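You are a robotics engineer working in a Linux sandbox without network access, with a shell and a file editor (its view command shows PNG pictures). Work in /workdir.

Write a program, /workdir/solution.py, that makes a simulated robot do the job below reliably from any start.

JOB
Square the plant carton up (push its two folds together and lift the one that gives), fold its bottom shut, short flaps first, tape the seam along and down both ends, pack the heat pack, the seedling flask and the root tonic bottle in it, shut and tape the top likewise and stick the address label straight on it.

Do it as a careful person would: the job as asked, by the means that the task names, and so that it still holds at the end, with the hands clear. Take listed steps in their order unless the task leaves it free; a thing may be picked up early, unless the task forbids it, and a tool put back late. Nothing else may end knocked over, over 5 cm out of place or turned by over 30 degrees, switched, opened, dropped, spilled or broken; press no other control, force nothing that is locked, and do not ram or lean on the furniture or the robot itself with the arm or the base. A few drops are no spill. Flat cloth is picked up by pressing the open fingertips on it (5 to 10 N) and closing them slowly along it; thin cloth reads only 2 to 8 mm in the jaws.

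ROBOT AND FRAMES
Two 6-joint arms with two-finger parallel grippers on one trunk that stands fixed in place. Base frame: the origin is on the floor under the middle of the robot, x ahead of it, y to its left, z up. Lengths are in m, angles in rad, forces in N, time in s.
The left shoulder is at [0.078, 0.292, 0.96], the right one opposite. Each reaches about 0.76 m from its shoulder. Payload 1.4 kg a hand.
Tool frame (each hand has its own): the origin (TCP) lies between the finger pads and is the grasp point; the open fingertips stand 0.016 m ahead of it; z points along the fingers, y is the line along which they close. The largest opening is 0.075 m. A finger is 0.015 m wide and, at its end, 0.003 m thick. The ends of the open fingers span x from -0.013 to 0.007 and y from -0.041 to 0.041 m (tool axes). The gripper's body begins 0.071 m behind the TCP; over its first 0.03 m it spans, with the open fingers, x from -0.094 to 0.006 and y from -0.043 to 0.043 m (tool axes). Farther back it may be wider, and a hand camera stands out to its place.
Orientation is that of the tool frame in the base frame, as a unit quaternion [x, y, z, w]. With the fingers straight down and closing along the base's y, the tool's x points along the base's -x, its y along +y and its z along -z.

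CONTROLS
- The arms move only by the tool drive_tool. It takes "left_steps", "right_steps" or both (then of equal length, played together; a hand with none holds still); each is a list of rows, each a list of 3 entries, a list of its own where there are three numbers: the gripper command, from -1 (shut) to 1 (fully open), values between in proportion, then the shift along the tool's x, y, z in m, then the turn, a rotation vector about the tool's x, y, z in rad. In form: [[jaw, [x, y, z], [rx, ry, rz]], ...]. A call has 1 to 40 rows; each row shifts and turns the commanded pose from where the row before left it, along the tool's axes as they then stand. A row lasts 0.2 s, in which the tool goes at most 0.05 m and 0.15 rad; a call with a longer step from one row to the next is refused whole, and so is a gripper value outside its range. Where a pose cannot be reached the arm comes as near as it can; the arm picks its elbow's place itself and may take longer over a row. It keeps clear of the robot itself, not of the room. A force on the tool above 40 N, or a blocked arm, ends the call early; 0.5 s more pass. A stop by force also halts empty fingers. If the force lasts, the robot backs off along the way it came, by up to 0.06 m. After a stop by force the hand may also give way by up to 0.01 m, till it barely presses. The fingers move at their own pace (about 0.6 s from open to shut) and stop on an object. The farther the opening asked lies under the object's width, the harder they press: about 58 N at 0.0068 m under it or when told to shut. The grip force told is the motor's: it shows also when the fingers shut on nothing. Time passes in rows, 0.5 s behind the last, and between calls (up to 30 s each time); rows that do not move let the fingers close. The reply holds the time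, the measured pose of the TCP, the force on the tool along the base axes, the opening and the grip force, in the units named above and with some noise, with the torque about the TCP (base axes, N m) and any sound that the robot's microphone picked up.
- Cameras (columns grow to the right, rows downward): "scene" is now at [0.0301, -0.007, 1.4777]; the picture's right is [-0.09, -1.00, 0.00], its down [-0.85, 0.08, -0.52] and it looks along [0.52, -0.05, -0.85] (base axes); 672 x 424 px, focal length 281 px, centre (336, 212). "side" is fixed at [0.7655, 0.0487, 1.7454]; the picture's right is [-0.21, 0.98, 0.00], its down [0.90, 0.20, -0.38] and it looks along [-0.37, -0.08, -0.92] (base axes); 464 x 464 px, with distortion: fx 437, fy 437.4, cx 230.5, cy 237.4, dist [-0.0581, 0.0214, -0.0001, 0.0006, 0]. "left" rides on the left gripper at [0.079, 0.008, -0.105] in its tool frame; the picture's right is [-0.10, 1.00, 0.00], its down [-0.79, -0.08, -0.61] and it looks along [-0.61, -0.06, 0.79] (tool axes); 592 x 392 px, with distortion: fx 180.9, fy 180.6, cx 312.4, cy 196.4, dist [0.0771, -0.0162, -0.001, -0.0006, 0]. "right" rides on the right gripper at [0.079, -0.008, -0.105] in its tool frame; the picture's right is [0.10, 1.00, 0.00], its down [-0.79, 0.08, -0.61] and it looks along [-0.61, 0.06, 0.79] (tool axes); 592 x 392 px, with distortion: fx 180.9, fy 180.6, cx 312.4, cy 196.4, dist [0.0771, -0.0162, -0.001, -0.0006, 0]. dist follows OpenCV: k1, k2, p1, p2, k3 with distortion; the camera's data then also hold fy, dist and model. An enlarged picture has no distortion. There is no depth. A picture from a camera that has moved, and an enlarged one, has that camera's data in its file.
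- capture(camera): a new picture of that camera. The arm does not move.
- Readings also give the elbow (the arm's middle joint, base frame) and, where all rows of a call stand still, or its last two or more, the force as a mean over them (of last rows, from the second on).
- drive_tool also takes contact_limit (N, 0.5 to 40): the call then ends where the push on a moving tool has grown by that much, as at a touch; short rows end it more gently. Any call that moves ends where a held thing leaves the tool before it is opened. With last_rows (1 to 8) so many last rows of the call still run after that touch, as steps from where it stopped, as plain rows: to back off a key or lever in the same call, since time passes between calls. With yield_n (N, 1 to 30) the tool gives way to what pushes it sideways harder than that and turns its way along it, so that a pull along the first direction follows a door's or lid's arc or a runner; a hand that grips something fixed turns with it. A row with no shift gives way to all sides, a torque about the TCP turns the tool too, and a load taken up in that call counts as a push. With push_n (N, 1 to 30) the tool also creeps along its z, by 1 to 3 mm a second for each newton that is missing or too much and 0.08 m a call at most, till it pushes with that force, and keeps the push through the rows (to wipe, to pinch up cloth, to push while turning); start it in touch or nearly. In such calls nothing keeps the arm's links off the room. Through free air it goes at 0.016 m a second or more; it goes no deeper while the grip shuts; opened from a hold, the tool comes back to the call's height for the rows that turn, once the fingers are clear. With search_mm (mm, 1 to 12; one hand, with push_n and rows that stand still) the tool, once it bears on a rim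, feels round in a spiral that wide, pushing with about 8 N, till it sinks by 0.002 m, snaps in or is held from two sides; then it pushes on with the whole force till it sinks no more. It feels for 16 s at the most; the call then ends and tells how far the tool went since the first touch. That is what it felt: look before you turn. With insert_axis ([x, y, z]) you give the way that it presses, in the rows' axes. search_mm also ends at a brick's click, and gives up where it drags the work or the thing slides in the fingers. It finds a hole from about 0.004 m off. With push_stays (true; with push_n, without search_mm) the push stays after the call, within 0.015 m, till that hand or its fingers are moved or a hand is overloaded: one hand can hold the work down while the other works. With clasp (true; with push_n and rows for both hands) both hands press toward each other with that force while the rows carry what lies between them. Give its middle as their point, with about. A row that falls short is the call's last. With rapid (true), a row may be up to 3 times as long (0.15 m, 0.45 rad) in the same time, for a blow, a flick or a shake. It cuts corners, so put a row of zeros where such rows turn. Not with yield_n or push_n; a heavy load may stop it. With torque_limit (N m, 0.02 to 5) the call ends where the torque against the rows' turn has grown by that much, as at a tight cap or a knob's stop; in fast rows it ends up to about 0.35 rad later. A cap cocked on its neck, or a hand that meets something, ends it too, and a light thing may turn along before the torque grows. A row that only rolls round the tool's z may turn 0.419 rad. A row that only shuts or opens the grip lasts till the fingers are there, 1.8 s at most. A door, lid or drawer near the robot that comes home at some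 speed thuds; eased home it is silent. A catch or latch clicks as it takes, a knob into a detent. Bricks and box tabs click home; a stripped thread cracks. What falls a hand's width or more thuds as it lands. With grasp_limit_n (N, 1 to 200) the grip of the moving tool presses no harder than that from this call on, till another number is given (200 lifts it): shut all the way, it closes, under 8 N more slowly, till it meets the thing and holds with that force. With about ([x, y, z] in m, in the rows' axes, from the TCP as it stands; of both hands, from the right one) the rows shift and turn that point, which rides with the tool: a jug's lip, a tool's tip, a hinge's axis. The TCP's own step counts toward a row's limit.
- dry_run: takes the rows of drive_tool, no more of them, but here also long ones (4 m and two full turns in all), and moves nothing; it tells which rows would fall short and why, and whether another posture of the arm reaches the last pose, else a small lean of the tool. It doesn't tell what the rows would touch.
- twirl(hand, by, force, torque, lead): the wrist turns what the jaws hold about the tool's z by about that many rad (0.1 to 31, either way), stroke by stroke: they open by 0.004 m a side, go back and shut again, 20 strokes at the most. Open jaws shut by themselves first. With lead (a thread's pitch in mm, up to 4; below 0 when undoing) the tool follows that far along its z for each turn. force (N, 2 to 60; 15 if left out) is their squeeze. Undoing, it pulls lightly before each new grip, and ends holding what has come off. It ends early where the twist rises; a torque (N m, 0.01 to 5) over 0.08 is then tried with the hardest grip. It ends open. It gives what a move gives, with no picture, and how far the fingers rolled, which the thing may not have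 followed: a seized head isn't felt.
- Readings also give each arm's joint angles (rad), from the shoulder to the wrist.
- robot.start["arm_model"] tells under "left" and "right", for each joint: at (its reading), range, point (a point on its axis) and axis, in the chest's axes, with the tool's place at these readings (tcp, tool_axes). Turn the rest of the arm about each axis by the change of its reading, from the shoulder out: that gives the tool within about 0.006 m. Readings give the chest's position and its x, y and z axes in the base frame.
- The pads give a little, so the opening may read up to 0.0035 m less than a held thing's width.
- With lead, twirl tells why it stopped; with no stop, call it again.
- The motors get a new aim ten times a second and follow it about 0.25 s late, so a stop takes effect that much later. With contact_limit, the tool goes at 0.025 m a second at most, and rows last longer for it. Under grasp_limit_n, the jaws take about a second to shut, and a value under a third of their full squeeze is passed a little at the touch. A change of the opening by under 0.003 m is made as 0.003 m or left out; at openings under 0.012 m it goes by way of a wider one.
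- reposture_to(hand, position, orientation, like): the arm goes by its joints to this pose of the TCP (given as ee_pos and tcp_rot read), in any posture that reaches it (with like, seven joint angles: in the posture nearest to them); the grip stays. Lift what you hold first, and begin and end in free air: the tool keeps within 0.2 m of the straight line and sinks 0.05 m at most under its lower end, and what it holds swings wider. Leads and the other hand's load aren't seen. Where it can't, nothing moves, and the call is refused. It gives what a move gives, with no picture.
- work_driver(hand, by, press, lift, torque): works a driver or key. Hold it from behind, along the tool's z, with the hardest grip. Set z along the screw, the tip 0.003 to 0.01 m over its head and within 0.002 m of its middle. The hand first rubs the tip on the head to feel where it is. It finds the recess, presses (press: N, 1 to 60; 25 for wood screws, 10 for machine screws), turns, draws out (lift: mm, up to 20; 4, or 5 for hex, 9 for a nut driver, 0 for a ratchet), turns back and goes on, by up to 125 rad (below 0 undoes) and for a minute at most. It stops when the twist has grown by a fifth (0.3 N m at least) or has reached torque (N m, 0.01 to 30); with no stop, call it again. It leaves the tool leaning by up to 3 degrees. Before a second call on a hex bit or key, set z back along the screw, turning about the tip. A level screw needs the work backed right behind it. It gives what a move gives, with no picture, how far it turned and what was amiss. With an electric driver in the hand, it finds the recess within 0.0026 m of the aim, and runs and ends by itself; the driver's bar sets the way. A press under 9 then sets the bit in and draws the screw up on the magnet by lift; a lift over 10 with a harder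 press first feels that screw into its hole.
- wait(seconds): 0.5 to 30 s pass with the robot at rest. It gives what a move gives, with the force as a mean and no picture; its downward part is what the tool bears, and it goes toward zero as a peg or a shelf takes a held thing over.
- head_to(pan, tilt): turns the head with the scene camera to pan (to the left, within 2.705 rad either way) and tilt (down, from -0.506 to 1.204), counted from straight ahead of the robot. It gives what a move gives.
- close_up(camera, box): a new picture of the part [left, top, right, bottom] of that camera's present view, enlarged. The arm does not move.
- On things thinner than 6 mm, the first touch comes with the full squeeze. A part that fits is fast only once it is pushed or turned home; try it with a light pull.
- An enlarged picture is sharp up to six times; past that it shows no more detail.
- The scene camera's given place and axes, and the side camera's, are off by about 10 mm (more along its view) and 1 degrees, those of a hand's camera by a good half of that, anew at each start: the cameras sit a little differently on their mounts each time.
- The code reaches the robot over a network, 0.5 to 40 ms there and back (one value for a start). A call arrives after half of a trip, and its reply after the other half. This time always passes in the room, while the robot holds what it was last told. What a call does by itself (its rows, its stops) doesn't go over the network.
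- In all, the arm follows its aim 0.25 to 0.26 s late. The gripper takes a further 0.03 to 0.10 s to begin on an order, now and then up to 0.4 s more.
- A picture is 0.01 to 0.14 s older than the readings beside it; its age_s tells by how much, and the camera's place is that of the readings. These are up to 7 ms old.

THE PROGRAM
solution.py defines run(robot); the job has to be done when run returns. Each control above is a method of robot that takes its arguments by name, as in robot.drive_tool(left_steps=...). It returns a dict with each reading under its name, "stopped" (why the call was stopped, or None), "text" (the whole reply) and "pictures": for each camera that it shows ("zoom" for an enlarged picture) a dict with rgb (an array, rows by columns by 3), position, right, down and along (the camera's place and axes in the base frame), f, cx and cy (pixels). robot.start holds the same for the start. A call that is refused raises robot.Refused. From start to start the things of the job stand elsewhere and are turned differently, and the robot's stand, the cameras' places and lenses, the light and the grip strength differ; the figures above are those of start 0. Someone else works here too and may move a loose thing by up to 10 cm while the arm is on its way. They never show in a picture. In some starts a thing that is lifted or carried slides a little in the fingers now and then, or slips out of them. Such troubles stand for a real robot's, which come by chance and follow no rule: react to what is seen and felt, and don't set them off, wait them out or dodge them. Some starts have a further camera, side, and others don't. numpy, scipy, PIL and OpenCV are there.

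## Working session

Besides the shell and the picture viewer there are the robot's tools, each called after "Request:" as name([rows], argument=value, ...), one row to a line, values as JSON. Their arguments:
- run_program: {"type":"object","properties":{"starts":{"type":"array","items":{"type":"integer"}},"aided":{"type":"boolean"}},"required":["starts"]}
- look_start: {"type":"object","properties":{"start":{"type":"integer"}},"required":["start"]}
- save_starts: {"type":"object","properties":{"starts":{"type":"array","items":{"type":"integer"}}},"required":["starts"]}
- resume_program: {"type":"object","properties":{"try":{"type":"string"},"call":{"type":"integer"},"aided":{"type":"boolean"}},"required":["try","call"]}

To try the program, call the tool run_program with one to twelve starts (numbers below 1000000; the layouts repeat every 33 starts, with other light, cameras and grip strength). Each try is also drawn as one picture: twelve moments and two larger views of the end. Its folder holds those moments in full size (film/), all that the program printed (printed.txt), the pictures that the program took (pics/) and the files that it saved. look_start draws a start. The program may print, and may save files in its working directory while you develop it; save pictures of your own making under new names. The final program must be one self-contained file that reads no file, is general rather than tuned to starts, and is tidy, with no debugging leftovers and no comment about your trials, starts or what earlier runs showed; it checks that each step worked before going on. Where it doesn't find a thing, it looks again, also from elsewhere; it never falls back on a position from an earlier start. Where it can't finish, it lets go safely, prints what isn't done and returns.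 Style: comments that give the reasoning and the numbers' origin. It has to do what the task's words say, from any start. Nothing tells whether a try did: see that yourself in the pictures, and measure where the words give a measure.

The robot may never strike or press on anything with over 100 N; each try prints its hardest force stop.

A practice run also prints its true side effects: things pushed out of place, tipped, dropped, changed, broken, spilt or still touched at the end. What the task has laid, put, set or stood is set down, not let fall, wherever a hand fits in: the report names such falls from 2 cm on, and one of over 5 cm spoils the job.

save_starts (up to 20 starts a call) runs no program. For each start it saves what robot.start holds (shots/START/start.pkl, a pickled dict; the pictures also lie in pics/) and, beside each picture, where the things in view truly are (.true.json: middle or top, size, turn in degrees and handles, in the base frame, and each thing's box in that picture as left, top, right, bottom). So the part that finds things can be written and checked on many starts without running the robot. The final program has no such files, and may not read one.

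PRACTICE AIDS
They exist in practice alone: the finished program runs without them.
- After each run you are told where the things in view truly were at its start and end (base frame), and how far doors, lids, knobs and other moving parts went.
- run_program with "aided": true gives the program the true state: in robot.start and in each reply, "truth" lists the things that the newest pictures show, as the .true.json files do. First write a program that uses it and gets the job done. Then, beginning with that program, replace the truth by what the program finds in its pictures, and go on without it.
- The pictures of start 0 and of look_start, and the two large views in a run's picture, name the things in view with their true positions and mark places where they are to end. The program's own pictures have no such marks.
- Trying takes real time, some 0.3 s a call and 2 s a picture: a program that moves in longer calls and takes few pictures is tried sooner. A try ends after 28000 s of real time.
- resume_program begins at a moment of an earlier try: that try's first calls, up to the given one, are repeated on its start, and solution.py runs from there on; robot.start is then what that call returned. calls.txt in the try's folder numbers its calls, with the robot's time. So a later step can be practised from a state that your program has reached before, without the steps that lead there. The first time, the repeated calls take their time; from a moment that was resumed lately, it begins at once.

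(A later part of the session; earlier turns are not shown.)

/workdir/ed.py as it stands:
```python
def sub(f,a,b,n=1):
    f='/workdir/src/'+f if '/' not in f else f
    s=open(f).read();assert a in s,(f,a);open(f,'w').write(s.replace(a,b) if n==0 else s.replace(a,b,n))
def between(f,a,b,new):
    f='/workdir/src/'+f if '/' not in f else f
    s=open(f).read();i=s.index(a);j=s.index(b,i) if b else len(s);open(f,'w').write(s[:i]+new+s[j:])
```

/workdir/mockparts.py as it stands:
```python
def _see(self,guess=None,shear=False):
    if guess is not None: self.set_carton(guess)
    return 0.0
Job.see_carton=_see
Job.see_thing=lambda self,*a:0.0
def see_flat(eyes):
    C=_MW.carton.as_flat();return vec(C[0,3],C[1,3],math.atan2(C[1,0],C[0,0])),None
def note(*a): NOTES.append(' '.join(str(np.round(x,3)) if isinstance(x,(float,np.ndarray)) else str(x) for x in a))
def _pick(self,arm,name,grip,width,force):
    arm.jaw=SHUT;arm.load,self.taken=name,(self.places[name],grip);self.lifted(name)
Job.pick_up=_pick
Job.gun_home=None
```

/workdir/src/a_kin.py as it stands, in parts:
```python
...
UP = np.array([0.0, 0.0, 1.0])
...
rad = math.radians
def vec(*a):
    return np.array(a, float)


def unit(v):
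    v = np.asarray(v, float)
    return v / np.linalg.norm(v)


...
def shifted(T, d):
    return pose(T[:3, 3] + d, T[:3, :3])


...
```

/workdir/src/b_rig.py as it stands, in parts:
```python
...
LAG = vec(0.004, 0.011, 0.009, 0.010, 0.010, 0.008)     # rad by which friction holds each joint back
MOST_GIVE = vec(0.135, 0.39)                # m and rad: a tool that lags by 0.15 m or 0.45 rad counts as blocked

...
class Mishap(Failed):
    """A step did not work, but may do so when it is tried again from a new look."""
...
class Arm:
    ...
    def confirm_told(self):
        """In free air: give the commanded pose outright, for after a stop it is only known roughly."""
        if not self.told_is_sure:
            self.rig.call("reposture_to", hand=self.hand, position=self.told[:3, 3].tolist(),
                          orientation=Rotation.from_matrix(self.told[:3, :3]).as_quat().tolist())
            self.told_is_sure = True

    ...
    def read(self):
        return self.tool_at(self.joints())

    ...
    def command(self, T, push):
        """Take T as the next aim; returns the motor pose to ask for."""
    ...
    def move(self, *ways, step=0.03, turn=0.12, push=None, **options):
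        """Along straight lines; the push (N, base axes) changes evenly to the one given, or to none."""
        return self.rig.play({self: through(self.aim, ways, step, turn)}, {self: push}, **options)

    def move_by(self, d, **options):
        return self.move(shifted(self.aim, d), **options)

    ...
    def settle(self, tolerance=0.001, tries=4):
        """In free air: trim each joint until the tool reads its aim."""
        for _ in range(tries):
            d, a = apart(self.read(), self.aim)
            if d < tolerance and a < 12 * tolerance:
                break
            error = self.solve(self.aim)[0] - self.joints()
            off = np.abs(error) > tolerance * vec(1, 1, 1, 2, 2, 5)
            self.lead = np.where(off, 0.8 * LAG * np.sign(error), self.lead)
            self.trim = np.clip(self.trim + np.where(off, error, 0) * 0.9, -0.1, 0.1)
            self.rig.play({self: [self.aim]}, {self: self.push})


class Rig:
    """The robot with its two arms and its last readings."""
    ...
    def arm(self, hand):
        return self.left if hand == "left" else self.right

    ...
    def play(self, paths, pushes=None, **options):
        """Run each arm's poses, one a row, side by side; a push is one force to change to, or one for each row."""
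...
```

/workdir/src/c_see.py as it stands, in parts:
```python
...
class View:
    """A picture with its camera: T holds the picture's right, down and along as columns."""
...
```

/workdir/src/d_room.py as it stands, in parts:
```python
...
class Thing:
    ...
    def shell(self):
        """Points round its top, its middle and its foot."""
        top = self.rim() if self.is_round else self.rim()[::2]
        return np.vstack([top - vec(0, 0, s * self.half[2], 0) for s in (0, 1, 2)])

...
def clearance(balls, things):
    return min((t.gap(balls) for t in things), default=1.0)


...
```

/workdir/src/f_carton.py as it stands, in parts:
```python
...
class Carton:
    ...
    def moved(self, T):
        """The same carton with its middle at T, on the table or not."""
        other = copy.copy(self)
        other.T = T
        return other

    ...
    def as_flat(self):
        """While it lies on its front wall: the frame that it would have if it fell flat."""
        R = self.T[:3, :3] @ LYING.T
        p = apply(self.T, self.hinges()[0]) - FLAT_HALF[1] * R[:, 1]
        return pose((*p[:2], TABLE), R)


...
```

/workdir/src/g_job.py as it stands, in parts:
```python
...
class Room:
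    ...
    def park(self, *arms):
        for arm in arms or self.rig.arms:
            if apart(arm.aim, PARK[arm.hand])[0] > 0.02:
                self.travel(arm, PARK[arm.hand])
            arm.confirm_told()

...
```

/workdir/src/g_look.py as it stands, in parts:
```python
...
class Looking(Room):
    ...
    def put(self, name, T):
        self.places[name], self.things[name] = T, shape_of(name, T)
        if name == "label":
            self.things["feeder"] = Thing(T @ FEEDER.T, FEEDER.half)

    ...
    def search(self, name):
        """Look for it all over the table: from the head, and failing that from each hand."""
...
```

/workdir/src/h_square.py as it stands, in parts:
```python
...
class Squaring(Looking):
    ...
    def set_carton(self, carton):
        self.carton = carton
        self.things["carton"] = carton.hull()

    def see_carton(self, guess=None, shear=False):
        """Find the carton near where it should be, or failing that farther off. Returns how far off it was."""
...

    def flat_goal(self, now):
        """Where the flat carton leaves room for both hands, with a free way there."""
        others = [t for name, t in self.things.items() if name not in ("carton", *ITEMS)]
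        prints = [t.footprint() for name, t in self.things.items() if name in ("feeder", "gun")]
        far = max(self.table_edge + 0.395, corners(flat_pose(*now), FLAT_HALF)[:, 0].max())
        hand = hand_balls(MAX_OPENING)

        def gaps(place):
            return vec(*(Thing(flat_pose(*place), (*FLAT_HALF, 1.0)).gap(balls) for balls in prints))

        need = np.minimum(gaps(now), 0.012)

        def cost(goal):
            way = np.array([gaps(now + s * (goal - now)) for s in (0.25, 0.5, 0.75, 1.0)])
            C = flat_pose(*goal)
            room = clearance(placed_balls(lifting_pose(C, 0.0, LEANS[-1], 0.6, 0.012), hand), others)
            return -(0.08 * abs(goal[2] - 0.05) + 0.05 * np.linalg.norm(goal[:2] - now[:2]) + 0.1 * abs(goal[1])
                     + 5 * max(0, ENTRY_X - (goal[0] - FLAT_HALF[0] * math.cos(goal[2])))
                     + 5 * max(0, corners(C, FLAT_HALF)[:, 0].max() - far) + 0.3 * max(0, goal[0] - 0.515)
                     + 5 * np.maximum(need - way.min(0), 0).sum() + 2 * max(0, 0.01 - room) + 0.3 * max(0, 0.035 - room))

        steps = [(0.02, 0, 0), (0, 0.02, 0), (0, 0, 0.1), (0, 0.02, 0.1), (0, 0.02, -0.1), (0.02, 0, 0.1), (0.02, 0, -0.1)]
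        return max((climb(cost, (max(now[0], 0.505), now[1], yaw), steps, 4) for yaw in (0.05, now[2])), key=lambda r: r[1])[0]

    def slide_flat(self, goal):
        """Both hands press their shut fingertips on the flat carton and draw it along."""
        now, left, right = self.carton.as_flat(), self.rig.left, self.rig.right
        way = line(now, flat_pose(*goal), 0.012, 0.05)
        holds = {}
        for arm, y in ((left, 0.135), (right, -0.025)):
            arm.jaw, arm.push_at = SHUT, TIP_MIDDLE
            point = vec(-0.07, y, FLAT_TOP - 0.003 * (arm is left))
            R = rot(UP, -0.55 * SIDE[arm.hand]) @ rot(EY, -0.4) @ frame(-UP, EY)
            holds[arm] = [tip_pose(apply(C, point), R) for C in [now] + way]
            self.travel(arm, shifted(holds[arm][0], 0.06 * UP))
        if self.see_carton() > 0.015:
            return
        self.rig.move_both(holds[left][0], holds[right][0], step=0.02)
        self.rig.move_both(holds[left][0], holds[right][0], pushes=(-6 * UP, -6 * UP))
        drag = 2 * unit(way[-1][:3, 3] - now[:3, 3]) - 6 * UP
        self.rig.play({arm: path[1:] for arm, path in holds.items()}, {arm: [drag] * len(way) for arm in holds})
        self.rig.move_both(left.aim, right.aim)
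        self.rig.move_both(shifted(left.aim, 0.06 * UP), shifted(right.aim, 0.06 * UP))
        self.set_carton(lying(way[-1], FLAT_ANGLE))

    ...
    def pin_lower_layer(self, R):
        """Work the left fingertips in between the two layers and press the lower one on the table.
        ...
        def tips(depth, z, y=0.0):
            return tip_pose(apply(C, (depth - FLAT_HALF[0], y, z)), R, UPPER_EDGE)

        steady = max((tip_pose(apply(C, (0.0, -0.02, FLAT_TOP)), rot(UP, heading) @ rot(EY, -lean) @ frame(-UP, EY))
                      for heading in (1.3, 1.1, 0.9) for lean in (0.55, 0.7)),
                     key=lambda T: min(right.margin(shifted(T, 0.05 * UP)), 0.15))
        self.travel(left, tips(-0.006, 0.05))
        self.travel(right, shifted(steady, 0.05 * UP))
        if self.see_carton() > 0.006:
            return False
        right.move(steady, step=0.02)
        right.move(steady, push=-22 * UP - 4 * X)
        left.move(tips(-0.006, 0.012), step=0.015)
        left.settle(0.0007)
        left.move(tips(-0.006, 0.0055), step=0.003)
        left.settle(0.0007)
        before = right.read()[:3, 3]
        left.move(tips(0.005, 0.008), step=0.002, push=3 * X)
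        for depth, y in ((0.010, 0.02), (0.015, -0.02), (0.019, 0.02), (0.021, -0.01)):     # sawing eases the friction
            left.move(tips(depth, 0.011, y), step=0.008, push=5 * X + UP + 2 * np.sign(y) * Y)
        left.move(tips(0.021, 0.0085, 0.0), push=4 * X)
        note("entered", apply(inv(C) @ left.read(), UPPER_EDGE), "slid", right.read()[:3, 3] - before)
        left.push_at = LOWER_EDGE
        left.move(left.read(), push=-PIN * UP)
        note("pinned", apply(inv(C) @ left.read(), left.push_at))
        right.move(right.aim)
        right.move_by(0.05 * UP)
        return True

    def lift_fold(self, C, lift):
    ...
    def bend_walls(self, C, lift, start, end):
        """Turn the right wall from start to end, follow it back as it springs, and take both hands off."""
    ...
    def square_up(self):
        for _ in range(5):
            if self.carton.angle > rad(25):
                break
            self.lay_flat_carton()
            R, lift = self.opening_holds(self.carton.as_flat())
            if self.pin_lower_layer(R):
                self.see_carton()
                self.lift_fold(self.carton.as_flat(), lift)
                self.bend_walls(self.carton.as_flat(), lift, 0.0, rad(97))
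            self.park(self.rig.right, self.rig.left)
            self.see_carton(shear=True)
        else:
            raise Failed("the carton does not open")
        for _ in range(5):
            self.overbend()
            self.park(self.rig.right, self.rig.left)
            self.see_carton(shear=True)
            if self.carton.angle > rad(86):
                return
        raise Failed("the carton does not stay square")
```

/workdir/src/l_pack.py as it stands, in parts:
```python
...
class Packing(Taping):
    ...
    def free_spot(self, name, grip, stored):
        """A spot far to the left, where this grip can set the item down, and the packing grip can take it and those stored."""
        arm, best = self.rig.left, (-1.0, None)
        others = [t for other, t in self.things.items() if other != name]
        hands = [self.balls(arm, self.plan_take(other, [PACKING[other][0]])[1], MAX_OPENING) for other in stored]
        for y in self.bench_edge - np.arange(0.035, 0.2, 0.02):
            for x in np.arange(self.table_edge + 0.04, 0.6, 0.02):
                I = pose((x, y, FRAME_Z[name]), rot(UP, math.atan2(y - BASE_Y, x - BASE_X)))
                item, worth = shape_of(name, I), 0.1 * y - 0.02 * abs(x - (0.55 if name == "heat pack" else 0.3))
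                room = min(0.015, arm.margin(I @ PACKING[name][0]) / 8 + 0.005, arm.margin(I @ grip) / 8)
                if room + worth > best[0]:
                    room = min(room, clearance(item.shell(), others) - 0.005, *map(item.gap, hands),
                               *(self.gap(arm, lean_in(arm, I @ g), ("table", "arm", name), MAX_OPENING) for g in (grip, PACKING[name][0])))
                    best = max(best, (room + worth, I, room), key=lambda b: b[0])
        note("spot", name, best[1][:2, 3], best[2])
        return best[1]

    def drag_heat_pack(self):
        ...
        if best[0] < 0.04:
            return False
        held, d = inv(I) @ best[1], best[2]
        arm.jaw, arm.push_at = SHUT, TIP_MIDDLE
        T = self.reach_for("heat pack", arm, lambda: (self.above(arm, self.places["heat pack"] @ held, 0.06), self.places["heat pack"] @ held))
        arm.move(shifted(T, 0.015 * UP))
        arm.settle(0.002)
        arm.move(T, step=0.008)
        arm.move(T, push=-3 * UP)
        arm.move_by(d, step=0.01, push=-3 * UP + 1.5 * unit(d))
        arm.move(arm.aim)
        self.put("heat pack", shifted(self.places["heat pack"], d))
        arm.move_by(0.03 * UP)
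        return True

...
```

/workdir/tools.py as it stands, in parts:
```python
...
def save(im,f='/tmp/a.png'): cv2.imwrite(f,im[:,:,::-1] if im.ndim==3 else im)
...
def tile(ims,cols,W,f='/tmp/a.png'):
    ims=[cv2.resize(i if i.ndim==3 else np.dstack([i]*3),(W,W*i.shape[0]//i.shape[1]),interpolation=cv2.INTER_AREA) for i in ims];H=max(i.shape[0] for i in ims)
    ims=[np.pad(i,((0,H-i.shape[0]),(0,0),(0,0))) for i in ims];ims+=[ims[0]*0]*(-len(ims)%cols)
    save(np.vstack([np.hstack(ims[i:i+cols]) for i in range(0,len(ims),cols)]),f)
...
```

```bash
cd /workdir && cat src/m_label.py src/f_things.py && cat exp/g9.py && cat exp/all.py
```

```text
# ------------------------------------------------------------------ the label
# It overhangs its feeder by 0.024 m, sticks at a touch, and bends across its length in thirds. The leaflet shows
# it at mid-length of one long flap, which it all but fills.

LABEL_BEND, LABEL_HELD = 0.038, 0.013       # from its free end to the first bend, and to the fingertips
LABEL_PLACE = pose((0, 0.036, 0))           # in the seam's frame


def label_grip(slope, skew, roll):
    """In the label's frame: the tool that holds its end bent up by slope, the fingers askew by skew."""
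    bend = pose((LABEL_BEND - HALF["label"][0], 0, 0), rot(EY, slope))
    return bend @ tip_pose(vec(LABEL_HELD - LABEL_BEND, 0, 0), pointing(skew, 0, roll), TIP_MIDDLE)


def laying_way(skew, roll):
    """In the label's final frame: its far end touches first, and the hand tips up as it sinks, to keep off the carton."""
    steep = math.asin(0.47 / math.cos(skew))
    return [tip_pose(vec(-0.04 - 0.004 * s, 0, z), rot(EY, rad(10) + s * (steep - rad(10))) @ pointing(skew, 0, roll), TIP_MIDDLE)
            for s, z in ((0, 0.06), (0, 0.04), (0.35, 0.025), (0.75, 0.014), (1, 0.011))]


class Labelling(Packing):
    """The right hand takes the label by its free end, lays it on, and presses it down."""

    def label_way(self, slope, skew, roll):
        """To look from, to come in level with the jaws round the label's end, and to hold it."""
        L, grip = self.places["label"], label_grip(slope, skew, roll)
        level = tip_pose(vec(LABEL_HELD - 0.003 - HALF["label"][0], 0, 0.002), grip[:3, :3], TIP_MIDDLE)
        return [L @ T for T in (shifted(level, (-0.03, 0, 0.025)), shifted(level, (-0.03, 0, 0)), level, grip)]

    def plan_label(self, goal):
        arm, best = self.rig.right, (-1.0, None)
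        for hold in [np.radians((slope, skew, roll)) for skew in (0, 15, -15, 30, -30) for slope in (25, 35, 15, 45, 5, 55) for roll in (90, -90)]:
            room = min(*(self.gap(arm, T, ("arm", "label"), 0.03) for T in self.label_way(*hold)),
                       *(self.gap(arm, goal @ T, ("arm", "label", "carton"), 0.0) for T in laying_way(*hold[1:])))
            best = max(best, (min(room, 0.008), hold), key=lambda b: b[0])
            if room >= 0.008:
                break
        note("label plan", best[0], np.degrees(best[1]))
        return best[1]

    def stick_label(self):
        arm, goal = self.rig.right, seam_frame(self.carton) @ LABEL_PLACE
        arm.jaw, arm.push_at = jaw_for(0.03), TIP_MIDDLE
        self.reach_for("label", arm, lambda: self.label_way(*self.plan_label(goal))[::3])
        hold = self.plan_label(goal)
        way, back = self.label_way(*hold), -self.places["label"][:3, 0]
        self.travel(arm, way[0])
        arm.move(way[1])
        arm.settle()
        self.lifted("label")
        arm.move(way[2], step=0.008)
        arm.jaw = jaw_for(0.012)
        arm.move(way[3], step=0.005)
        arm.grip(SHUT, 10)
        arm.move(shifted(way[3], 0.01 * UP + 0.015 * back), shifted(way[3], 0.1 * UP + 0.04 * back), step=0.008)
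        self.held["right"] = placed_balls(inv(label_grip(*hold) @ pose()), np.array([(x, y, -0.3 * (x + 0.02), 0.01) for x in (0, 0.055) for y in (-0.03, 0.03)]))
        way = [goal @ T for T in laying_way(*hold[1:])]
        self.travel(arm, shifted(way[0], 0.03 * UP))
        arm.move(way[0])
        arm.settle()
        if DEBUG: DEBUG("hover")
        arm.move(*way[1:], step=0.005)
        arm.grip(jaw_for(0.008))
        self.held["right"] = np.zeros((0, 4))
        back = -goal[:3, 0]
        arm.move(shifted(way[-1], 0.03 * back), step=0.005)
        arm.move_by(0.03 * back + 0.04 * UP)

    def press_label(self):
        """Dab it down all over; a stroke would drag the light carton along."""
        arm, goal = self.rig.right, seam_frame(self.carton) @ LABEL_PLACE
        for opening in (0.0, 0.046):
            arm.jaw, arm.push_at = jaw_for(opening), FINGER_EDGE
            spots = [goal @ hold_pose(x, 0, 55) for x in np.linspace(0.048, -0.048, 6)]
            self.travel(arm, shifted(spots[0], 0.025 * UP))
            self.rig.play({arm: [shifted(T, z * UP) for T in spots for z in (0.015, 0.004, 0, 0, 0, 0.004, 0.015)]},
                          {arm: [-force * UP for _ in spots for force in (0, 0, 4, 7, 7, 2, 0)]})
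        arm.move_by(0.03 * UP)


# ------------------------------------------------------------ the other things
# Each is known by a few parts of one colour, given in its own frame; sizes and colours were measured in
# enlarged pictures. The gun's frame lies in its handle: x toward the roller, y toward the side of the roll.

HALF = {"heat pack": (0.045, 0.025, 0.011), "flask": (0.0265, 0.0265, 0.0395), "bottle": (0.019, 0.019, 0.041),
        "label": (0.057, 0.038, 0.0005)}
ITEMS = ("flask", "bottle", "heat pack")
ROLL = vec(0.130, 0.027, 0)
FRAME_Z = {"gun": TABLE + 0.029, "label": TABLE + 0.075, **{name: TABLE + HALF[name][2] for name in ITEMS}}
FEEDER = Thing(pose((0.026, 0, -0.0375)), (0.059, 0.06, 0.0375))        # in the label's frame, whose -x end overhangs


def disc(middle, radius, half_height):
    return Thing(pose(middle), (radius, radius, half_height), True)


# (colour, shape, whether its outline is sharp enough to measure by)
PARTS = {"heat pack": [("orange", Thing(pose(), HALF["heat pack"]), True)],
         "flask": [("pale", disc((0, 0, 0.0395), 0.0255, 0.0), True)],
         "bottle": [("dark", disc((0, 0, 0.0345), 0.0115, 0.0065), True), ("brown", disc((0, 0, 0.0125), 0.019, 0.0045), True)],
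         "gun": [("green", Thing(pose((0.003, 0, 0)), (0.0635, 0.0103, 0.0165)), True),
                 ("green", disc(ROLL + 0.025 * UP, 0.037, 0.0), True), ("tape", disc(ROLL, 0.054, 0.025), False)],
         "label": [("white", Thing(pose(), HALF["label"]), True), ("dark", FEEDER, False)]}
YAWS = {"heat pack": np.arange(0, 180, 7.5), "flask": [0], "bottle": [0], "gun": np.arange(-75, 76, 3), "label": np.arange(-75, 76, 5)}


def shape_of(name, T):
    """A box or cylinder round the whole thing."""
    if name == "gun":
        return Thing(T @ pose((0.0945, 0.018, 0)), (0.154, 0.063, 0.029))
    return Thing(T, HALF[name], name in ("flask", "bottle"))


def ramp(value, off, on):
    return np.clip((value - off) / (on - off), 0, 1)


def colour_maps(view, grid):
    """How well each pixel fits each colour, with the work top, as seen at these points, for a grey of value 1."""
    rgb = blur(view.rgb.astype(np.float32), 0.7) + 1
    seen = view.sample(rgb, grid).reshape(-1, 3)
    seen = seen[seen.min(1) > 0.72 * seen.max(1) + 0.5]
    if len(seen) < 30:
        seen = rgb.reshape(-1, 3)
    rgb = rgb / np.median(seen[seen[:, 1] >= 0.55 * np.percentile(seen[:, 1], 70)], 0)
    h, s, v = cv2.split(cv2.cvtColor(rgb, cv2.COLOR_RGB2HSV))
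    return {"orange": ramp(h, 29.5, 26.5) * ramp(s, 0.5, 0.7) * ramp(v, 0.35, 0.5),
            "white": ramp(rgb.min(2), 0.95, 1.35),
            "pale": np.log(np.clip(rgb.min(2), 0.7, 2.5)) * 2,
            "dark": ramp(v, 0.8, 0.55) * ramp(s * v, 0.16, 0.08),
            "brown": ramp(h, 34, 27) * ramp(s * v, 0.07, 0.14) * ramp(v, 0.95, 0.7),
            "green": ramp(np.abs(h - 140), 45, 25) * ramp(s, 0.1, 0.22),
            "tape": ramp(np.abs(h - 29), 12, 7) * ramp(s, 0.5, 0.6)}


def likely_places(view, maps, name, region, yaws, count, cell=0.003, rim=0.009):
    """Places (x, y, turn) at which the parts show their colours and the rims round them do not, the best first."""
    n = math.ceil((max(np.linalg.norm(part.T[:2, 3]) + np.linalg.norm(part.half) for _, part, _ in PARTS[name]) + rim) / cell)
    kernel = plan_grid(-n * cell, (n + 0.5) * cell, -n * cell, (n + 0.5) * cell, 0.0, cell)
    grid = plan_grid(*(np.asarray(region) + n * cell * vec(-1, 1, -1, 1)), FRAME_Z[name], cell)
    sight = grid.mean((0, 1)) - view.T[:3, 3]
    scores = np.zeros((len(yaws), len(grid) - 2 * n, grid.shape[1] - 2 * n), np.float32)
    for colour, part, _ in PARTS[name]:
        plan = view.sample(maps[colour], grid + part.T[2, 3] * UP)
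        slant = vec(-1, 0, 1)[:, None, None, None] * sight * part.half[2] / abs(sight[2])     # its sides show too
        for score, yaw in zip(scores, yaws):
            p = np.abs((kernel + slant) @ rot(UP, yaw) - part.T[:3, 3])[..., :2]
            out = (np.linalg.norm(p, axis=3) - part.half[0] if part.is_round else (p - part.half[:2]).max(3)).min(0)
            inside = np.clip(0.5 - out / cell, 0, 1)
            ring = np.clip(0.5 - (out - rim) / cell, 0, 1) - inside
            score += cv2.filter2D(plan, -1, inside / inside.sum() - ring / ring.sum())[n:-n, n:-n]
    best, score, grid, places = scores.argmax(0), scores.max(0), grid[n:-n, n:-n, :2], []
    for _ in range(count):
        at = np.unravel_index(np.argmax(score), score.shape)
        places.append(vec(*grid[at], yaws[best[at]]))
        score[np.linalg.norm(grid - grid[at], axis=2) < 0.012] = -9
    return places


def silhouette(view, T, part):
    """Points along the outline that this convex part shows, with their tangents and inward directions."""
    if part.is_round:
        points = [(math.cos(a), math.sin(a), z) for a in np.arange(20) * math.pi / 10 for z in (-1, 1)]
    else:
        points = [(a, b, z) for a in (-1, 1) for b in (-1, 1) for z in (-1, 1)]
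    points = apply(part.T, np.array(points) * part.half)
    ring = points[cv2.convexHull(view.project(apply(T, points)).astype(np.float32), returnPoints=False).ravel()]
    return along_edges([(a, b, unit(part.T[:3, 3] - (a + b) / 2)) for a, b in zip(ring, np.roll(ring, 1, 0))
                        if np.linalg.norm(a - b) > 0.002], 0.003)


def fit_parts(view, maps, parts, placed, spread):
    """Adjust x, with this spread, until the parts at placed(x) fit the picture.

    Returns the pose and the share of the outline that the picture bears out.
    """
    x = np.zeros(len(spread))
    for reach in (0.006, 0.003, 0.0015):
        T, seen = placed(x), []
        scale = view.f[0] / np.linalg.norm(T[:3, 3] - view.T[:3, 3])
        for colour, part, sharp in parts:
            if sharp:
                points, tangents, inward = silhouette(view, T, part)
                ok, found, normal = find_edges(view, blur(maps[colour], 0.7), apply(T, points), tangents @ T[:3, :3].T,
                                               inward @ T[:3, :3].T, max(1.5, reach * scale), 0.2)
                seen.append((points, found, normal, ok))
        points, found, normal, ok = map(np.concatenate, zip(*seen))
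        x = robust_fit(lambda x: np.sum((view.project(apply(placed(x), points)) - found) * normal, 1)[ok],
                       x, spread, scale=max(0.5, reach * scale / 3))
    return placed(x), ok.mean()


def find_thing(view, name, region, yaws=None):
    """The pose of this thing within the region (x from, to, y from, to), and the share of its outline seen."""
    maps, fits = colour_maps(view, plan_grid(*(np.asarray(region) + vec(-1, 1, -1, 1) * 0.03), TABLE, 0.005)), []
    for place in likely_places(view, maps, name, region, np.radians(YAWS[name] if yaws is None else yaws), 3):
        fits.append(fit_parts(view, maps, PARTS[name], lambda x: flat_pose(*(place + x), FRAME_Z[name]), (0.01, 0.01, 0.15)))
    return max(fits, key=lambda fit: fit[1] + 0.1 * (fit is fits[0]))


def find_table(view):
    """The x of the work top's front edge, where the dark floor ends, and the y at which the wooden bench adjoins it."""
    rgb, grid = np.log(blur(view.rgb.astype(np.float32), 0.7) + 2), plan_grid(0.20, 0.46, -0.5, 0.25, TABLE, 0.004)
    light = view.sample(rgb[..., 2], grid)
    edge = grid[1 + np.argmax(np.median(light[2:] - light[:-2], 1)), 0, 0]
    grid = plan_grid(edge - 0.08, edge + 0.6, 0.25, 0.72, TABLE, 0.004)
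    wood = view.sample(rgb[..., 0] - rgb[..., 2], grid)
    return edge, grid[0, 3 + np.argmax(np.median(wood[:, 6:] - wood[:, :-6], 0)), 1]
exec(open('tools.py').read())
def fit_held(view,G,r1=0.037,r2=0.054,z1=0.025,z2=0.025):
    maps=colour_maps(view,plan_grid(0.3,0.6,-0.2,0.2,TABLE,0.01))
    parts=[("green",disc(ROLL+z1*UP,r1,0.0),True),("tape",disc(ROLL+z2*UP,r2,0.0),True)]
    P=WORK_GRIP[:3,3];best=None
    for x0 in [vec(a,0,b) for a in (0,0.008,0.016) for b in (0,0.08,0.16)]:
        T,sh=fit_parts(view,maps,parts,lambda x:G@pose(P+(x0[0]+x[0],0,x[1]),rot(EY,x0[2]+x[2]))@pose(-P),(0.01,0.003,0.1))
        if best is None or sh>best[1]: best=(T,sh)
    D=inv(G)@best[0];return apply(D,P)-P,math.degrees(rotvec(D[:3,:3])[1]),apply(D,ROLLER)-ROLLER,best[1]
for d in ('090_start36','091_start37'):
    for k in 'abcde':
        vd,G,t=pickle.load(open('runs/%s/g_%s.pkl'%(d,k),'rb'));v=View.__new__(View);v.__dict__=vd
        print(d,k,*[np.round(x,4) for x in fit_held(v,G)])
w=loadck(87,'5',36);rs=recpics(rundir(88,36));r=[r for r in rs if r['args']['camera']=='left'][0]
v=recview(w,r);print(*[np.round(x,4) for x in fit_held(v,w.rig.left.read()@inv(WORK_GRIP))])
def main(w):
    global DEBUG
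    DEBUG=lambda tag: (snap(w.rig,tag,(0.46,0.15,0.8),0.3,('scene',)),tt(w)) if tag=='mishap' else None
    if not hasattr(w,'next'):
        w.prepare();w.next=0;tt(w);ckpt(w,'0')
    while w.next<min(len(Job.STEPS),LAST):
        log('=====',w.next,Job.STEPS[w.next],'cpu %.0f'%_time.process_time())
        try: w.do(getattr(w,Job.STEPS[w.next]));w.next+=1
        finally: snap(w.rig,'step%d'%w.next,(0.46,0.12,0.8),0.27,('scene',));tt(w)
        ckpt(w,str(w.next))
LAST=99
```

```bash
cd /workdir && cat > exp/g10.py <<'E'
exec(open('tools.py').read())
ims=[]
for d in ('090_start36','091_start37'):
    for k in 'ace':
        vd,G,t=pickle.load(open('runs/%s/g_%s.pkl'%(d,k),'rb'));v=View.__new__(View);v.__dict__=vd
        ims.append(v.rgb[60:392,100:520])
save(tile(ims,3))
E
python exp/g10.py; cat tools.py | head -60; cat src/dev.py | head -60
```

```text
import json,glob,pickle,os,sys
for _f in ("/tmp/a.png","/tmp/b.png"):
    if os.path.exists(_f): os.remove(_f)
for f in sorted(glob.glob('/workdir/src/[a-d]_*.py'))+sorted(glob.glob('/workdir/src/[e-y]_*.py')): exec(compile(open(f).read(),f,'exec'))
np.set_printoptions(precision=4,suppress=True,linewidth=170)
def lastrun(k=1): return sorted(glob.glob('/workdir/runs/*'),key=lambda s:int(s.split('/')[-1].split('_')[0]))[-k]
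def rundir(n): return glob.glob('/workdir/runs/%03d_*'%n)[0]
def loadpic(f):
    d=json.load(open(f[:-4]+'.json')); d['rgb']=cv2.imread(f)[:,:,::-1].copy(); return d
def save(im,f='/tmp/a.png'): cv2.imwrite(f,im[:,:,::-1] if im.ndim==3 else im)
def ortho(v,x0,x1,y0,y1,z,res=0.0005,grid=0.05):
    xs=np.arange(x1,x0,-res);ys=np.arange(y1,y0,-res)
    P=np.stack(np.broadcast_arrays(xs[:,None],ys[None,:],z),-1)
    im=v.sample(v.rgb,P)
    if grid:
        for x in np.arange(math.ceil(x0/grid)*grid,x1,grid):
            r=int(round((x1-x)/res));cv2.line(im,(0,r),(im.shape[1],r),(0,255,255),1) if 0 else im.__setitem__((slice(r,r+1),slice(None,None,6)),(0,255,255));cv2.putText(im,'%.2f'%x,(0,r-2),0,0.4,(255,255,0),1)
        for y in np.arange(math.ceil(y0/grid)*grid,y1,grid):
            c=int(round((y1-y)/res));im[::6,c:c+1]=(0,255,255);cv2.putText(im,'%.2f'%y,(c+2,12),0,0.4,(255,255,0),1)
    return im
def note(*a): print(*a)
def rundir(n,start=None): return glob.glob('/workdir/runs/%03d_start%s'%(n,'*' if start is None else start))[0]
def recpics(R):
    """records of a run with their pictures attached"""
    rec=pickle.load(open(R+'/rec.pkl','rb'));fs=sorted((f for f in glob.glob(R+'/pics/*.png') if not os.path.basename(f).startswith('000')),key=lambda f:int(os.path.basename(f).split('_')[0]))
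    rs=[r for r in rec if r['pics']];fs=fs[len(fs)-len(rs):]
    for r,f in zip(rs,fs): r['file']=f
    return rs
def mpose(r,h): return pose(r['last'][h+'_ee_pos'],Rotation.from_quat(r['last'][h+'_tcp_rot']).as_matrix())
def truth0(start):
    th={}
    for f in glob.glob(f'/workdir/shots/{start}/pics/*.true.json'):
        for t in json.load(open(f))['things']: th[t['name']]=t
    return th
def true_flat(start):
    t=truth0(start)['plant carton inside'];yaw=rad(t['yaw']+90)
    return vec(*apply(flat_pose(*t['top'][:2],yaw),(0.0495,-0.075,0))[:2],yaw)

class _W: pass
def loadck(n,name,start=None):
    import io
    N0,b=pickle.load(open(rundir(n,start)+'/ck_%s.pkl'%name,'rb'));w=Job.__new__(Job) if 'Job' in globals() else _W()
    class U(pickle.Unpickler):
        def persistent_load(self,k): return None if k in('robot','img') else globals()[k[2:]]
    w.__dict__.update(U(io.BytesIO(b)).load());return w
def recview(w,r):
    """calibrated View of a recorded picture"""
    w.rig.reply=r['last'];return w.eyes.placed(r['args']['camera'],loadpic(r['file']))
def planeview(v,M,a0,a1,b0,b1,z,res=0.00025,grid=0.01,lab=2):
    a=np.arange(a0,a1,res);b=np.arange(b0,b1,res)
    P=np.stack(np.broadcast_arrays(a[None,:],b[:,None],z),-1)
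    im=v.sample(v.rgb,apply(M,P));k=int(round(grid/res))
    for i in range(0,len(a),k):
        im[::4,i]=(0,255,255)
        if i%(k*lab)==0: cv2.putText(im,'%d'%round(a[i]*1000),(i,10),0,0.35,(255,255,0))
    for i in range(0,len(b),k):
        im[i,::4]=(0,255,255)
        if i%(k*lab)==0: cv2.putText(im,'%d'%round(b[i]*1000),(0,i),0,0.35,(255,255,0))
    return im
def things0(start):

import pickle, sys, time as _time
np.set_printoptions(precision=4,suppress=True,linewidth=170)
_LOG=open('log.txt','w')
_REC=[]
_N0=0
_STATE=None
def ncall(): return _N0+len(_REC)
def log(*a):
    print(*a,file=_LOG); _LOG.flush()
_call=Rig.call
def _c(self,name,**args):
    r=_call(self,name,**args)
    _REC.append(dict(n=ncall()+1,name=name,args=args,aim={a.hand:a.aim for a in self.arms},told={a.hand:a.told for a in self.arms},r={k:v for k,v in r.items() if k!='pictures'},last={k:v for k,v in self.reply.items() if k not in('pictures','arm_model','truth','text')},
        pics={c:{a:b for a,b in p.items() if a!='rgb'} for c,p in r['pictures'].items()}))
    if r['stopped'] or 'out of reach' in r['text']:
        log('  !! call',ncall(),name,r['stopped'],[l for l in r['text'].split('\n') if 'reach' in l])
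    return r
Rig.call=_c
def st(tag,*arms,C=None,at=None):
    for a in arms or _W.rig.arms:
        M=a.read();p=apply(M,a.push_at if at is None else at)
        log('[%d]'%ncall(),tag,a.hand[0],'tip',(p if C is None else apply(inv(C),p)).round(4),'m-a',((M[:3,3]-a.aim[:3,3])*1000).round(0),'a%.1f'%math.degrees(apart(M,a.aim)[1]),'F',a.force(),'op %.4f'%a.opening())
def truth(rig,keys=None):
    for r in _REC[::-1]:
        if 'truth' in r['r']: return {t['name']:t for t in r['r']['truth']}
    return {t['name']:t for t in rig.robot.start['truth']}
def tr(rig,tag=''):
    t=truth(rig)
    c=t.get('plant carton',{})
    log('   T',tag,c.get('centre'),c.get('yaw'),c.get('tilt'),{''.join(x[0] for x in k.split()[2:]).replace('bbf','Kb').replace('btf','Kt').replace('fbf','Fb').replace('ftf','Ft').replace('lbf','Lb').replace('ltf','Lt').replace('rbf','Rb').replace('rtf','Rt'):v['now'] for k,v in sorted(t.items()) if 'now' in v and 'plant carton' in k})
def dump():
    pickle.dump(_REC,open('rec.pkl','wb'))
def zoom_at(rig,cam,p,half,name=None):
    if cam not in _W.eyes.wide: _W.eyes.wide[cam]=View(rig.picture(cam))
    v=_W.eyes.wide[cam] if cam=='side' else _W.eyes.lens(cam)
    u=v.project(np.array(p));r=v.f[0]*half/apply(inv(v.T),p)[2];rx=r*v.size[0]/v.size[1]
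    pic=rig.picture(cam,[max(0,u[0]-rx),max(0,u[1]-r),min(v.size[0],u[0]+rx),min(v.size[1],u[1]+r)])
    if name: cv2.imwrite(name+'.png',pic['rgb'][:,:,::-1])
    return pic
def snap(rig,name,p=(0.42,0.03,0.82),half=0.22,cams=('scene','side')):
    ims=[]
    for cam in cams:
        try:
            if cam in HANDS: im=rig.picture(cam)['rgb']
            else: im=zoom_at(rig,cam,p,half)['rgb']
        except Exception as e:
            log('snap',cam,e); continue
        ims.append(cv2.resize(im,(im.shape[1]*424//im.shape[0],424),interpolation=cv2.INTER_AREA))
    im=np.hstack(ims)[:,:,::-1].copy()
    cv2.putText(im,name+' [%d]'%ncall(),(5,18),0,0.6,(0,255,255),2)
    cv2.imwrite('s_%03d_%s.png'%(ncall(),name),im)
def note(*a): log('[%d]'%ncall(),*a)
_FT=find_thing;_NV=[0]
def find_thing(view,name,region,yaws=None):
    r=_FT(view,name,region,yaws)
    if (r[1]<0.75 or view.f[0]<200) and _NV[0]<40:
        _NV[0]+=1;t=truth(_W.rig) if aided(_W) else {}
        pickle.dump((view.__dict__,name,region,r,_W.places.get(name),t),open('v_%03d_%s.pkl'%(ncall(),name[:4]),'wb'))
    return rTraceback (most recent call last):
  File "/workdir/exp/g10.py", line 5, in <module>
    vd,G,t=pickle.load(open('runs/%s/g_%s.pkl'%(d,k),'rb'));v=View.__new__(View);v.__dict__=vd
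                       ~~~~^^^^^^^^^^^^^^^^^^^^^^^^^^^^^^^
FileNotFoundError: [Errno 2] No such file or directory: 'runs/091_start37/g_c.pkl'
```

View /tmp/a.png

```text
The path /tmp/a.png does not exist. Please provide a valid path.
```

```bash
cd /workdir && ls runs/090_start36/g_* runs/091_start37/g_*; cat > exp/g10.py <<'E'
exec(open('tools.py').read())
ims=[]
for f in ['runs/090_start36/g_a.pkl','runs/090_start36/g_b.pkl','runs/090_start36/g_e.pkl','runs/091_start37/g_a.pkl']:
        vd,G,t=pickle.load(open(f,'rb'));v=View.__new__(View);v.__dict__=vd
        ims.append(v.rgb[60:392,60:560])
save(tile(ims,2))
E
python exp/g10.py
```

```text
runs/090_start36/g_a.pkl
runs/090_start36/g_b.pkl
runs/090_start36/g_c.pkl
runs/090_start36/g_d.pkl
runs/090_start36/g_e.pkl
runs/091_start37/g_a.pkl
runs/091_start37/g_b.pklTraceback (most recent call last):
  File "/workdir/exp/g10.py", line 6, in <module>
    save(tile(ims,2))
         ~~~~^^^^^^^
TypeError: tile() missing 1 required positional argument: 'W'
```

View /tmp/a.png

```text
The path /tmp/a.png does not exist. Please provide a valid path.
```

```bash
cd /workdir && sed -i 's/tile(ims,2)/tile(ims,2,600)/' exp/g10.py && python exp/g10.py; grep -n "def tile" -A8 tools.py
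```

```text
123:def tile(ims,cols,W,f='/tmp/a.png'):
124-    ims=[cv2.resize(i if i.ndim==3 else np.dstack([i]*3),(W,W*i.shape[0]//i.shape[1]),interpolation=cv2.INTER_AREA) for i in ims];H=max(i.shape[0] for i in ims)
125-    ims=[np.pad(i,((0,H-i.shape[0]),(0,0),(0,0))) for i in ims];ims+=[ims[0]*0]*(-len(ims)%cols)
126-    save(np.vstack([np.hstack(ims[i:i+cols]) for i in range(0,len(ims),cols)]),f)
127-def layout(start):
128-    f='/workdir/layouts.pkl';L=pickle.load(open(f,'rb')) if os.path.exists(f) else {}
129-    if start not in L:
130-        t=truth0(start);P={}
131-        for k,n in {'flask':'seedling flask','bottle':'root tonic bottle','heat pack':'heat pack','gun':'green tape gun','label':'address label'}.items():Traceback (most recent call last):
  File "/workdir/exp/g10.py", line 6, in <module>
    save(tile(ims,2,600))
    ~~~~^^^^^^^^^^^^^^^^^
  File "<string>", line 10, in save
AttributeError: 'NoneType' object has no attribute 'ndim'
```

View /tmp/a.png

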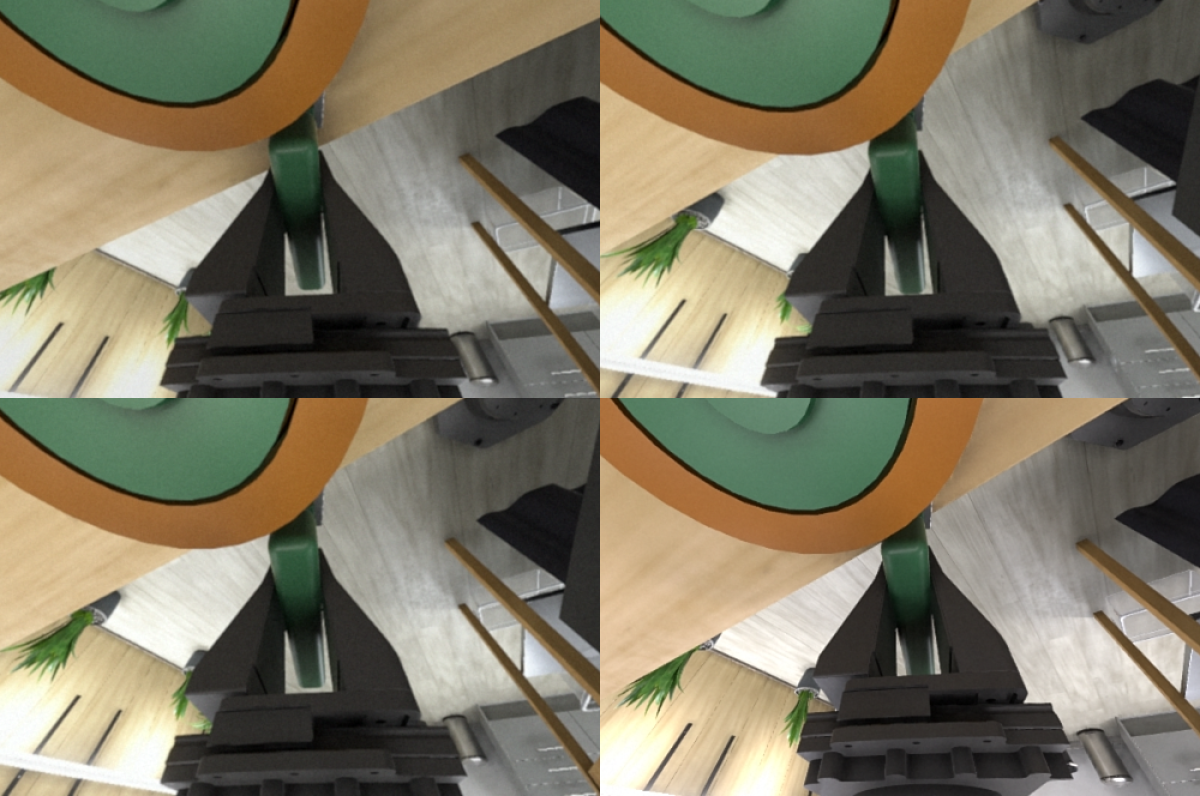

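```bash
cd /workdir && cp -r src src_old10 && cat > /tmp/p.py <<'E'
from ed import *
# 1 blocked stops
sub('src/b_rig.py','MOST_GIVE = vec(0.135, 0.39)                # m and rad: a tool that lags by 0.15 m or 0.45 rad counts as blocked',
 'MOST_GIVE = vec(0.105, 0.32)                # m and rad: a tool that stands farther short of its command counts as blocked')
# 2 free-air blocked
sub('src/b_rig.py','''            self.rig.play({self: [self.aim]}, {self: self.push})


class Rig''','''            aim = self.aim
            try:
                self.rig.play({self: [aim]}, {self: self.push})
            except Mishap as stop:      # a loaded arm that hardly moves can pass for blocked
                if "blocked" not in str(stop):
                    raise
                self.told = self.command(aim, self.push)
                self.confirm_told()
                break


class Rig''')
# 3 checks with the hands near
sub('src/h_square.py','''    def flat_goal(self, now):''','''    def check_carton(self):
        """With the hands over the carton, a look is only good enough to tell whether it has been moved."""
        before = self.carton
        if self.see_carton() > 0.022:
            raise Mishap("the carton has been moved")
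        self.set_carton(before)

    def flat_goal(self, now):''')
sub('src/h_square.py','''        if self.see_carton() > 0.015:
            return
''','''        self.check_carton()
''')
sub('src/h_square.py','''        if self.see_carton() > 0.006:
            return False
''','''        self.check_carton()
''')
sub('src/h_square.py','''        right.move_by(0.05 * UP)
        return True
''','''        right.move_by(0.05 * UP)
''')
sub('src/h_square.py','''            if self.pin_lower_layer(R):
                self.see_carton()
                self.lift_fold(self.carton.as_flat(), lift)
                self.bend_walls(self.carton.as_flat(), lift, 0.0, rad(97))
''','''            self.pin_lower_layer(R)
            self.see_carton()
            self.lift_fold(self.carton.as_flat(), lift)
            self.bend_walls(self.carton.as_flat(), lift, 0.0, rad(97))
''')
# 4 drag
sub('src/l_pack.py','''        arm.move(T, push=-3 * UP)
        arm.move_by(d, step=0.01, push=-3 * UP + 1.5 * unit(d))
        arm.move(arm.aim)
        self.put("heat pack", shifted(self.places["heat pack"], d))
        arm.move_by(0.03 * UP)
''','''        arm.move(T, push=-7 * UP)
        arm.move_by(0.1 * d, step=0.005, push=-7 * UP + 1.8 * unit(d))
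        arm.move_by(0.9 * d, step=0.01, push=arm.push)
        arm.move(arm.aim)
        self.put("heat pack", shifted(self.places["heat pack"], d))
        arm.move_by(0.03 * UP)
        self.park(arm)
        self.search("heat pack")
''')
# 5 overlap
sub('src/l_pack.py','''room = min(room, clearance(item.shell(), others) - 0.005, *map(item.gap, hands),''',
'''room = min(room, clearance(item.shell(), others) - 0.005, *map(item.gap, hands + middles),''')
sub('src/l_pack.py','''        for y in self.bench_edge - np.arange(0.035''','''        middles = [np.array([(*t.T[:3, 3], t.half[1] + 0.005)]) for t in others if t.is_round]
        for y in self.bench_edge - np.arange(0.035''')
E
python /tmp/p.py; cat src/d_room.py | sed -n 1,105p; grep -n "def lg\|def tt" -A14 src/dev.py | head -40
```

```text
# ----------------------------------------------------------------- clearance
# The gripper's outline was measured in enlarged pictures. Each finger is a wedge, straight along the
# tool's +x side, where the camera stands out on its stalk.

FINGER = ((0.016, -0.003, 0.008, 0.003), (0.005, -0.014, 0.009, 0.004), (-0.006, -0.025, 0.010, 0.006),
          (-0.023, -0.043, 0.010, 0.015), (-0.040, -0.062, 0.010, 0.025), (-0.052, -0.090, 0.010, 0.028),
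          (-0.066, -0.090, 0.010, 0.030))  # z, from x, to x, thickness


def hand_balls(opening):
    """Balls (x, y, z, radius) in the tool frame that stand for the gripper."""
    balls = [(x, s * (opening / 2 + y), z, 0.0) for z, x0, x1, thick in FINGER for s in (-1, 1) for y in (0, thick)
             for x in np.linspace(x0, x1, 2 + int((x1 - x0) / 0.03))]
    balls += [(x, y, -0.077, 0.010) for x in (-0.085, -0.057, -0.028, 0.0) for y in (-0.035, -0.012, 0.012, 0.035)]
    balls += [(-0.044, 0, z, 0.031) for z in (-0.10, -0.125)] + [(-0.08, 0, -0.098, 0.014)]
    balls += [(x, 0, -0.122, 0.008) for x in (-0.005, 0.012, 0.029, 0.046, 0.063)] + [(0.087, 0, -0.117, 0.021)]
    return np.array(balls)


FINGER_BALLS = np.count_nonzero(hand_balls(0)[:, 3] == 0)       # these come first


def arm_balls(hand, q):
    """Balls that stand for the wrist's motors and the two links."""
    _, (_, shoulder, elbow, pitch, wrist, _), axes = chain(hand, q)
    balls = [(*wrist, 0.042), (*pitch, 0.045)] + [(*(wrist + 0.04 * axes[4]), 0.04)]
    balls += [(*(pitch + (elbow - pitch) * s), 0.045) for s in np.arange(1, 6) / 5]
    return np.array(balls + [(*(elbow + (shoulder - elbow) * s), 0.05) for s in (0.25, 0.5, 0.75)])


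def placed_balls(T, balls):
    return np.column_stack([apply(T, balls[:, :3]), balls[:, 3]])


def body_balls(hand, T, opening):
    return np.vstack([placed_balls(T, hand_balls(opening)), arm_balls(hand, ik(hand, T)[0])])


def balls_gap(a, b):
    return (np.linalg.norm(a[:, None, :3] - b[:, :3], axis=2) - a[:, 3:] - b[:, 3]).min()


class Thing:
    """A box, or an upright cylinder, about the pose T."""

    def __init__(self, T, half, is_round=False):
        self.T, self.half, self.is_round = T, np.asarray(half, float), is_round

    def gap(self, balls):
        p = np.abs((balls[:, :3] - self.T[:3, 3]) @ self.T[:3, :3])
        if self.is_round:
            p = np.column_stack([np.hypot(p[:, 0], p[:, 1]) - self.half[0], p[:, 2] - self.half[2]])
        else:
            p = p - self.half
        return (np.linalg.norm(np.maximum(p, 0), axis=1) + np.minimum(p.max(1), 0) - balls[:, 3]).min()

    def rim(self):
        """Points round its upper edge."""
        if self.is_round:
            return placed_balls(self.T, np.array([(math.cos(a), math.sin(a), 1, 0) for a in np.arange(16) * math.pi / 8]) * (*self.half, 0))
        return self.footprint() + vec(0, 0, self.half[2], 0)

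    def shell(self):
        """Points round its top, its middle and its foot."""
        top = self.rim() if self.is_round else self.rim()[::2]
        return np.vstack([top - vec(0, 0, s * self.half[2], 0) for s in (0, 1, 2)])

    def footprint(self):
        """Balls along its outline, at half its height."""
        if self.is_round:
            return np.array([[*self.T[:3, 3], self.half[0]]])
        s = np.linspace(-1, 1, 9)
        return placed_balls(self.T, np.array([(a, b, 0, 0) for a in s for b in s if 1 in (abs(a), abs(b))]) * (*self.half, 0))


# The robot's own platform, head pole and arm columns, fitted to what dry_run refuses.
OWN_BODY = [Thing(pose((0.0, 0.0, 0.75)), (0.16, 0.48, 0.10)), Thing(pose((0.0, 0.0, 1.1)), (0.045, 0.045, 0.5), True)]
OWN_COLUMNS = [Thing(pose((BASE_X, s * BASE_Y, 0.9)), (0.045, 0.045, 0.13), True) for s in (1, -1)]


def own_gap(balls):
    return min(clearance(balls, OWN_BODY), clearance(balls[:-4], OWN_COLUMNS))      # the last balls are the upper arm


def clearance(balls, things):
    return min((t.gap(balls) for t in things), default=1.0)


def tip_pose(point, R, at=(0.002, 0.0, TIP)):
    """The tool pose with axes R whose point at (the shut fingertips, unless given) lies at point."""
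    return pose(point - R @ np.asarray(at, float), R)


def pointing(heading, slope, roll):
    """Tool axes with the fingers toward heading and down by slope; at roll 0 the camera is on top."""
    return rot(UP, heading) @ rot(EY, slope) @ frame(EX, -EY) @ rot(UP, roll)


def lean_in(arm, T, point=None):
    """T, tipped about point, or its own origin, toward the arm's shoulder by as little as brings it well within reach."""
    point = T[:3, 3] if point is None else point
    axis = np.cross(point - (BASE_X, SIDE[arm.hand] * BASE_Y, 0), UP)
    tipped = (turned(T, point, axis, a) for a in np.radians(np.arange(0, 42, 2)))
    return next((P for P in tipped if arm.margin(P) > 0.1), T)
94:def tt(w):
95-    if not aided(w): return
96-    t=truth(w.rig);tr(w.rig)
97-    log('   I',' '.join('%s %s y%.0f t%.0f;'%(n,np.round(t[k]['handles'][0] if n=='gun' else t[k]['centre'],3).tolist(),t[k]['yaw'],t[k].get('tilt',0)) for k,n in _NAMES.items() if k in t))
```

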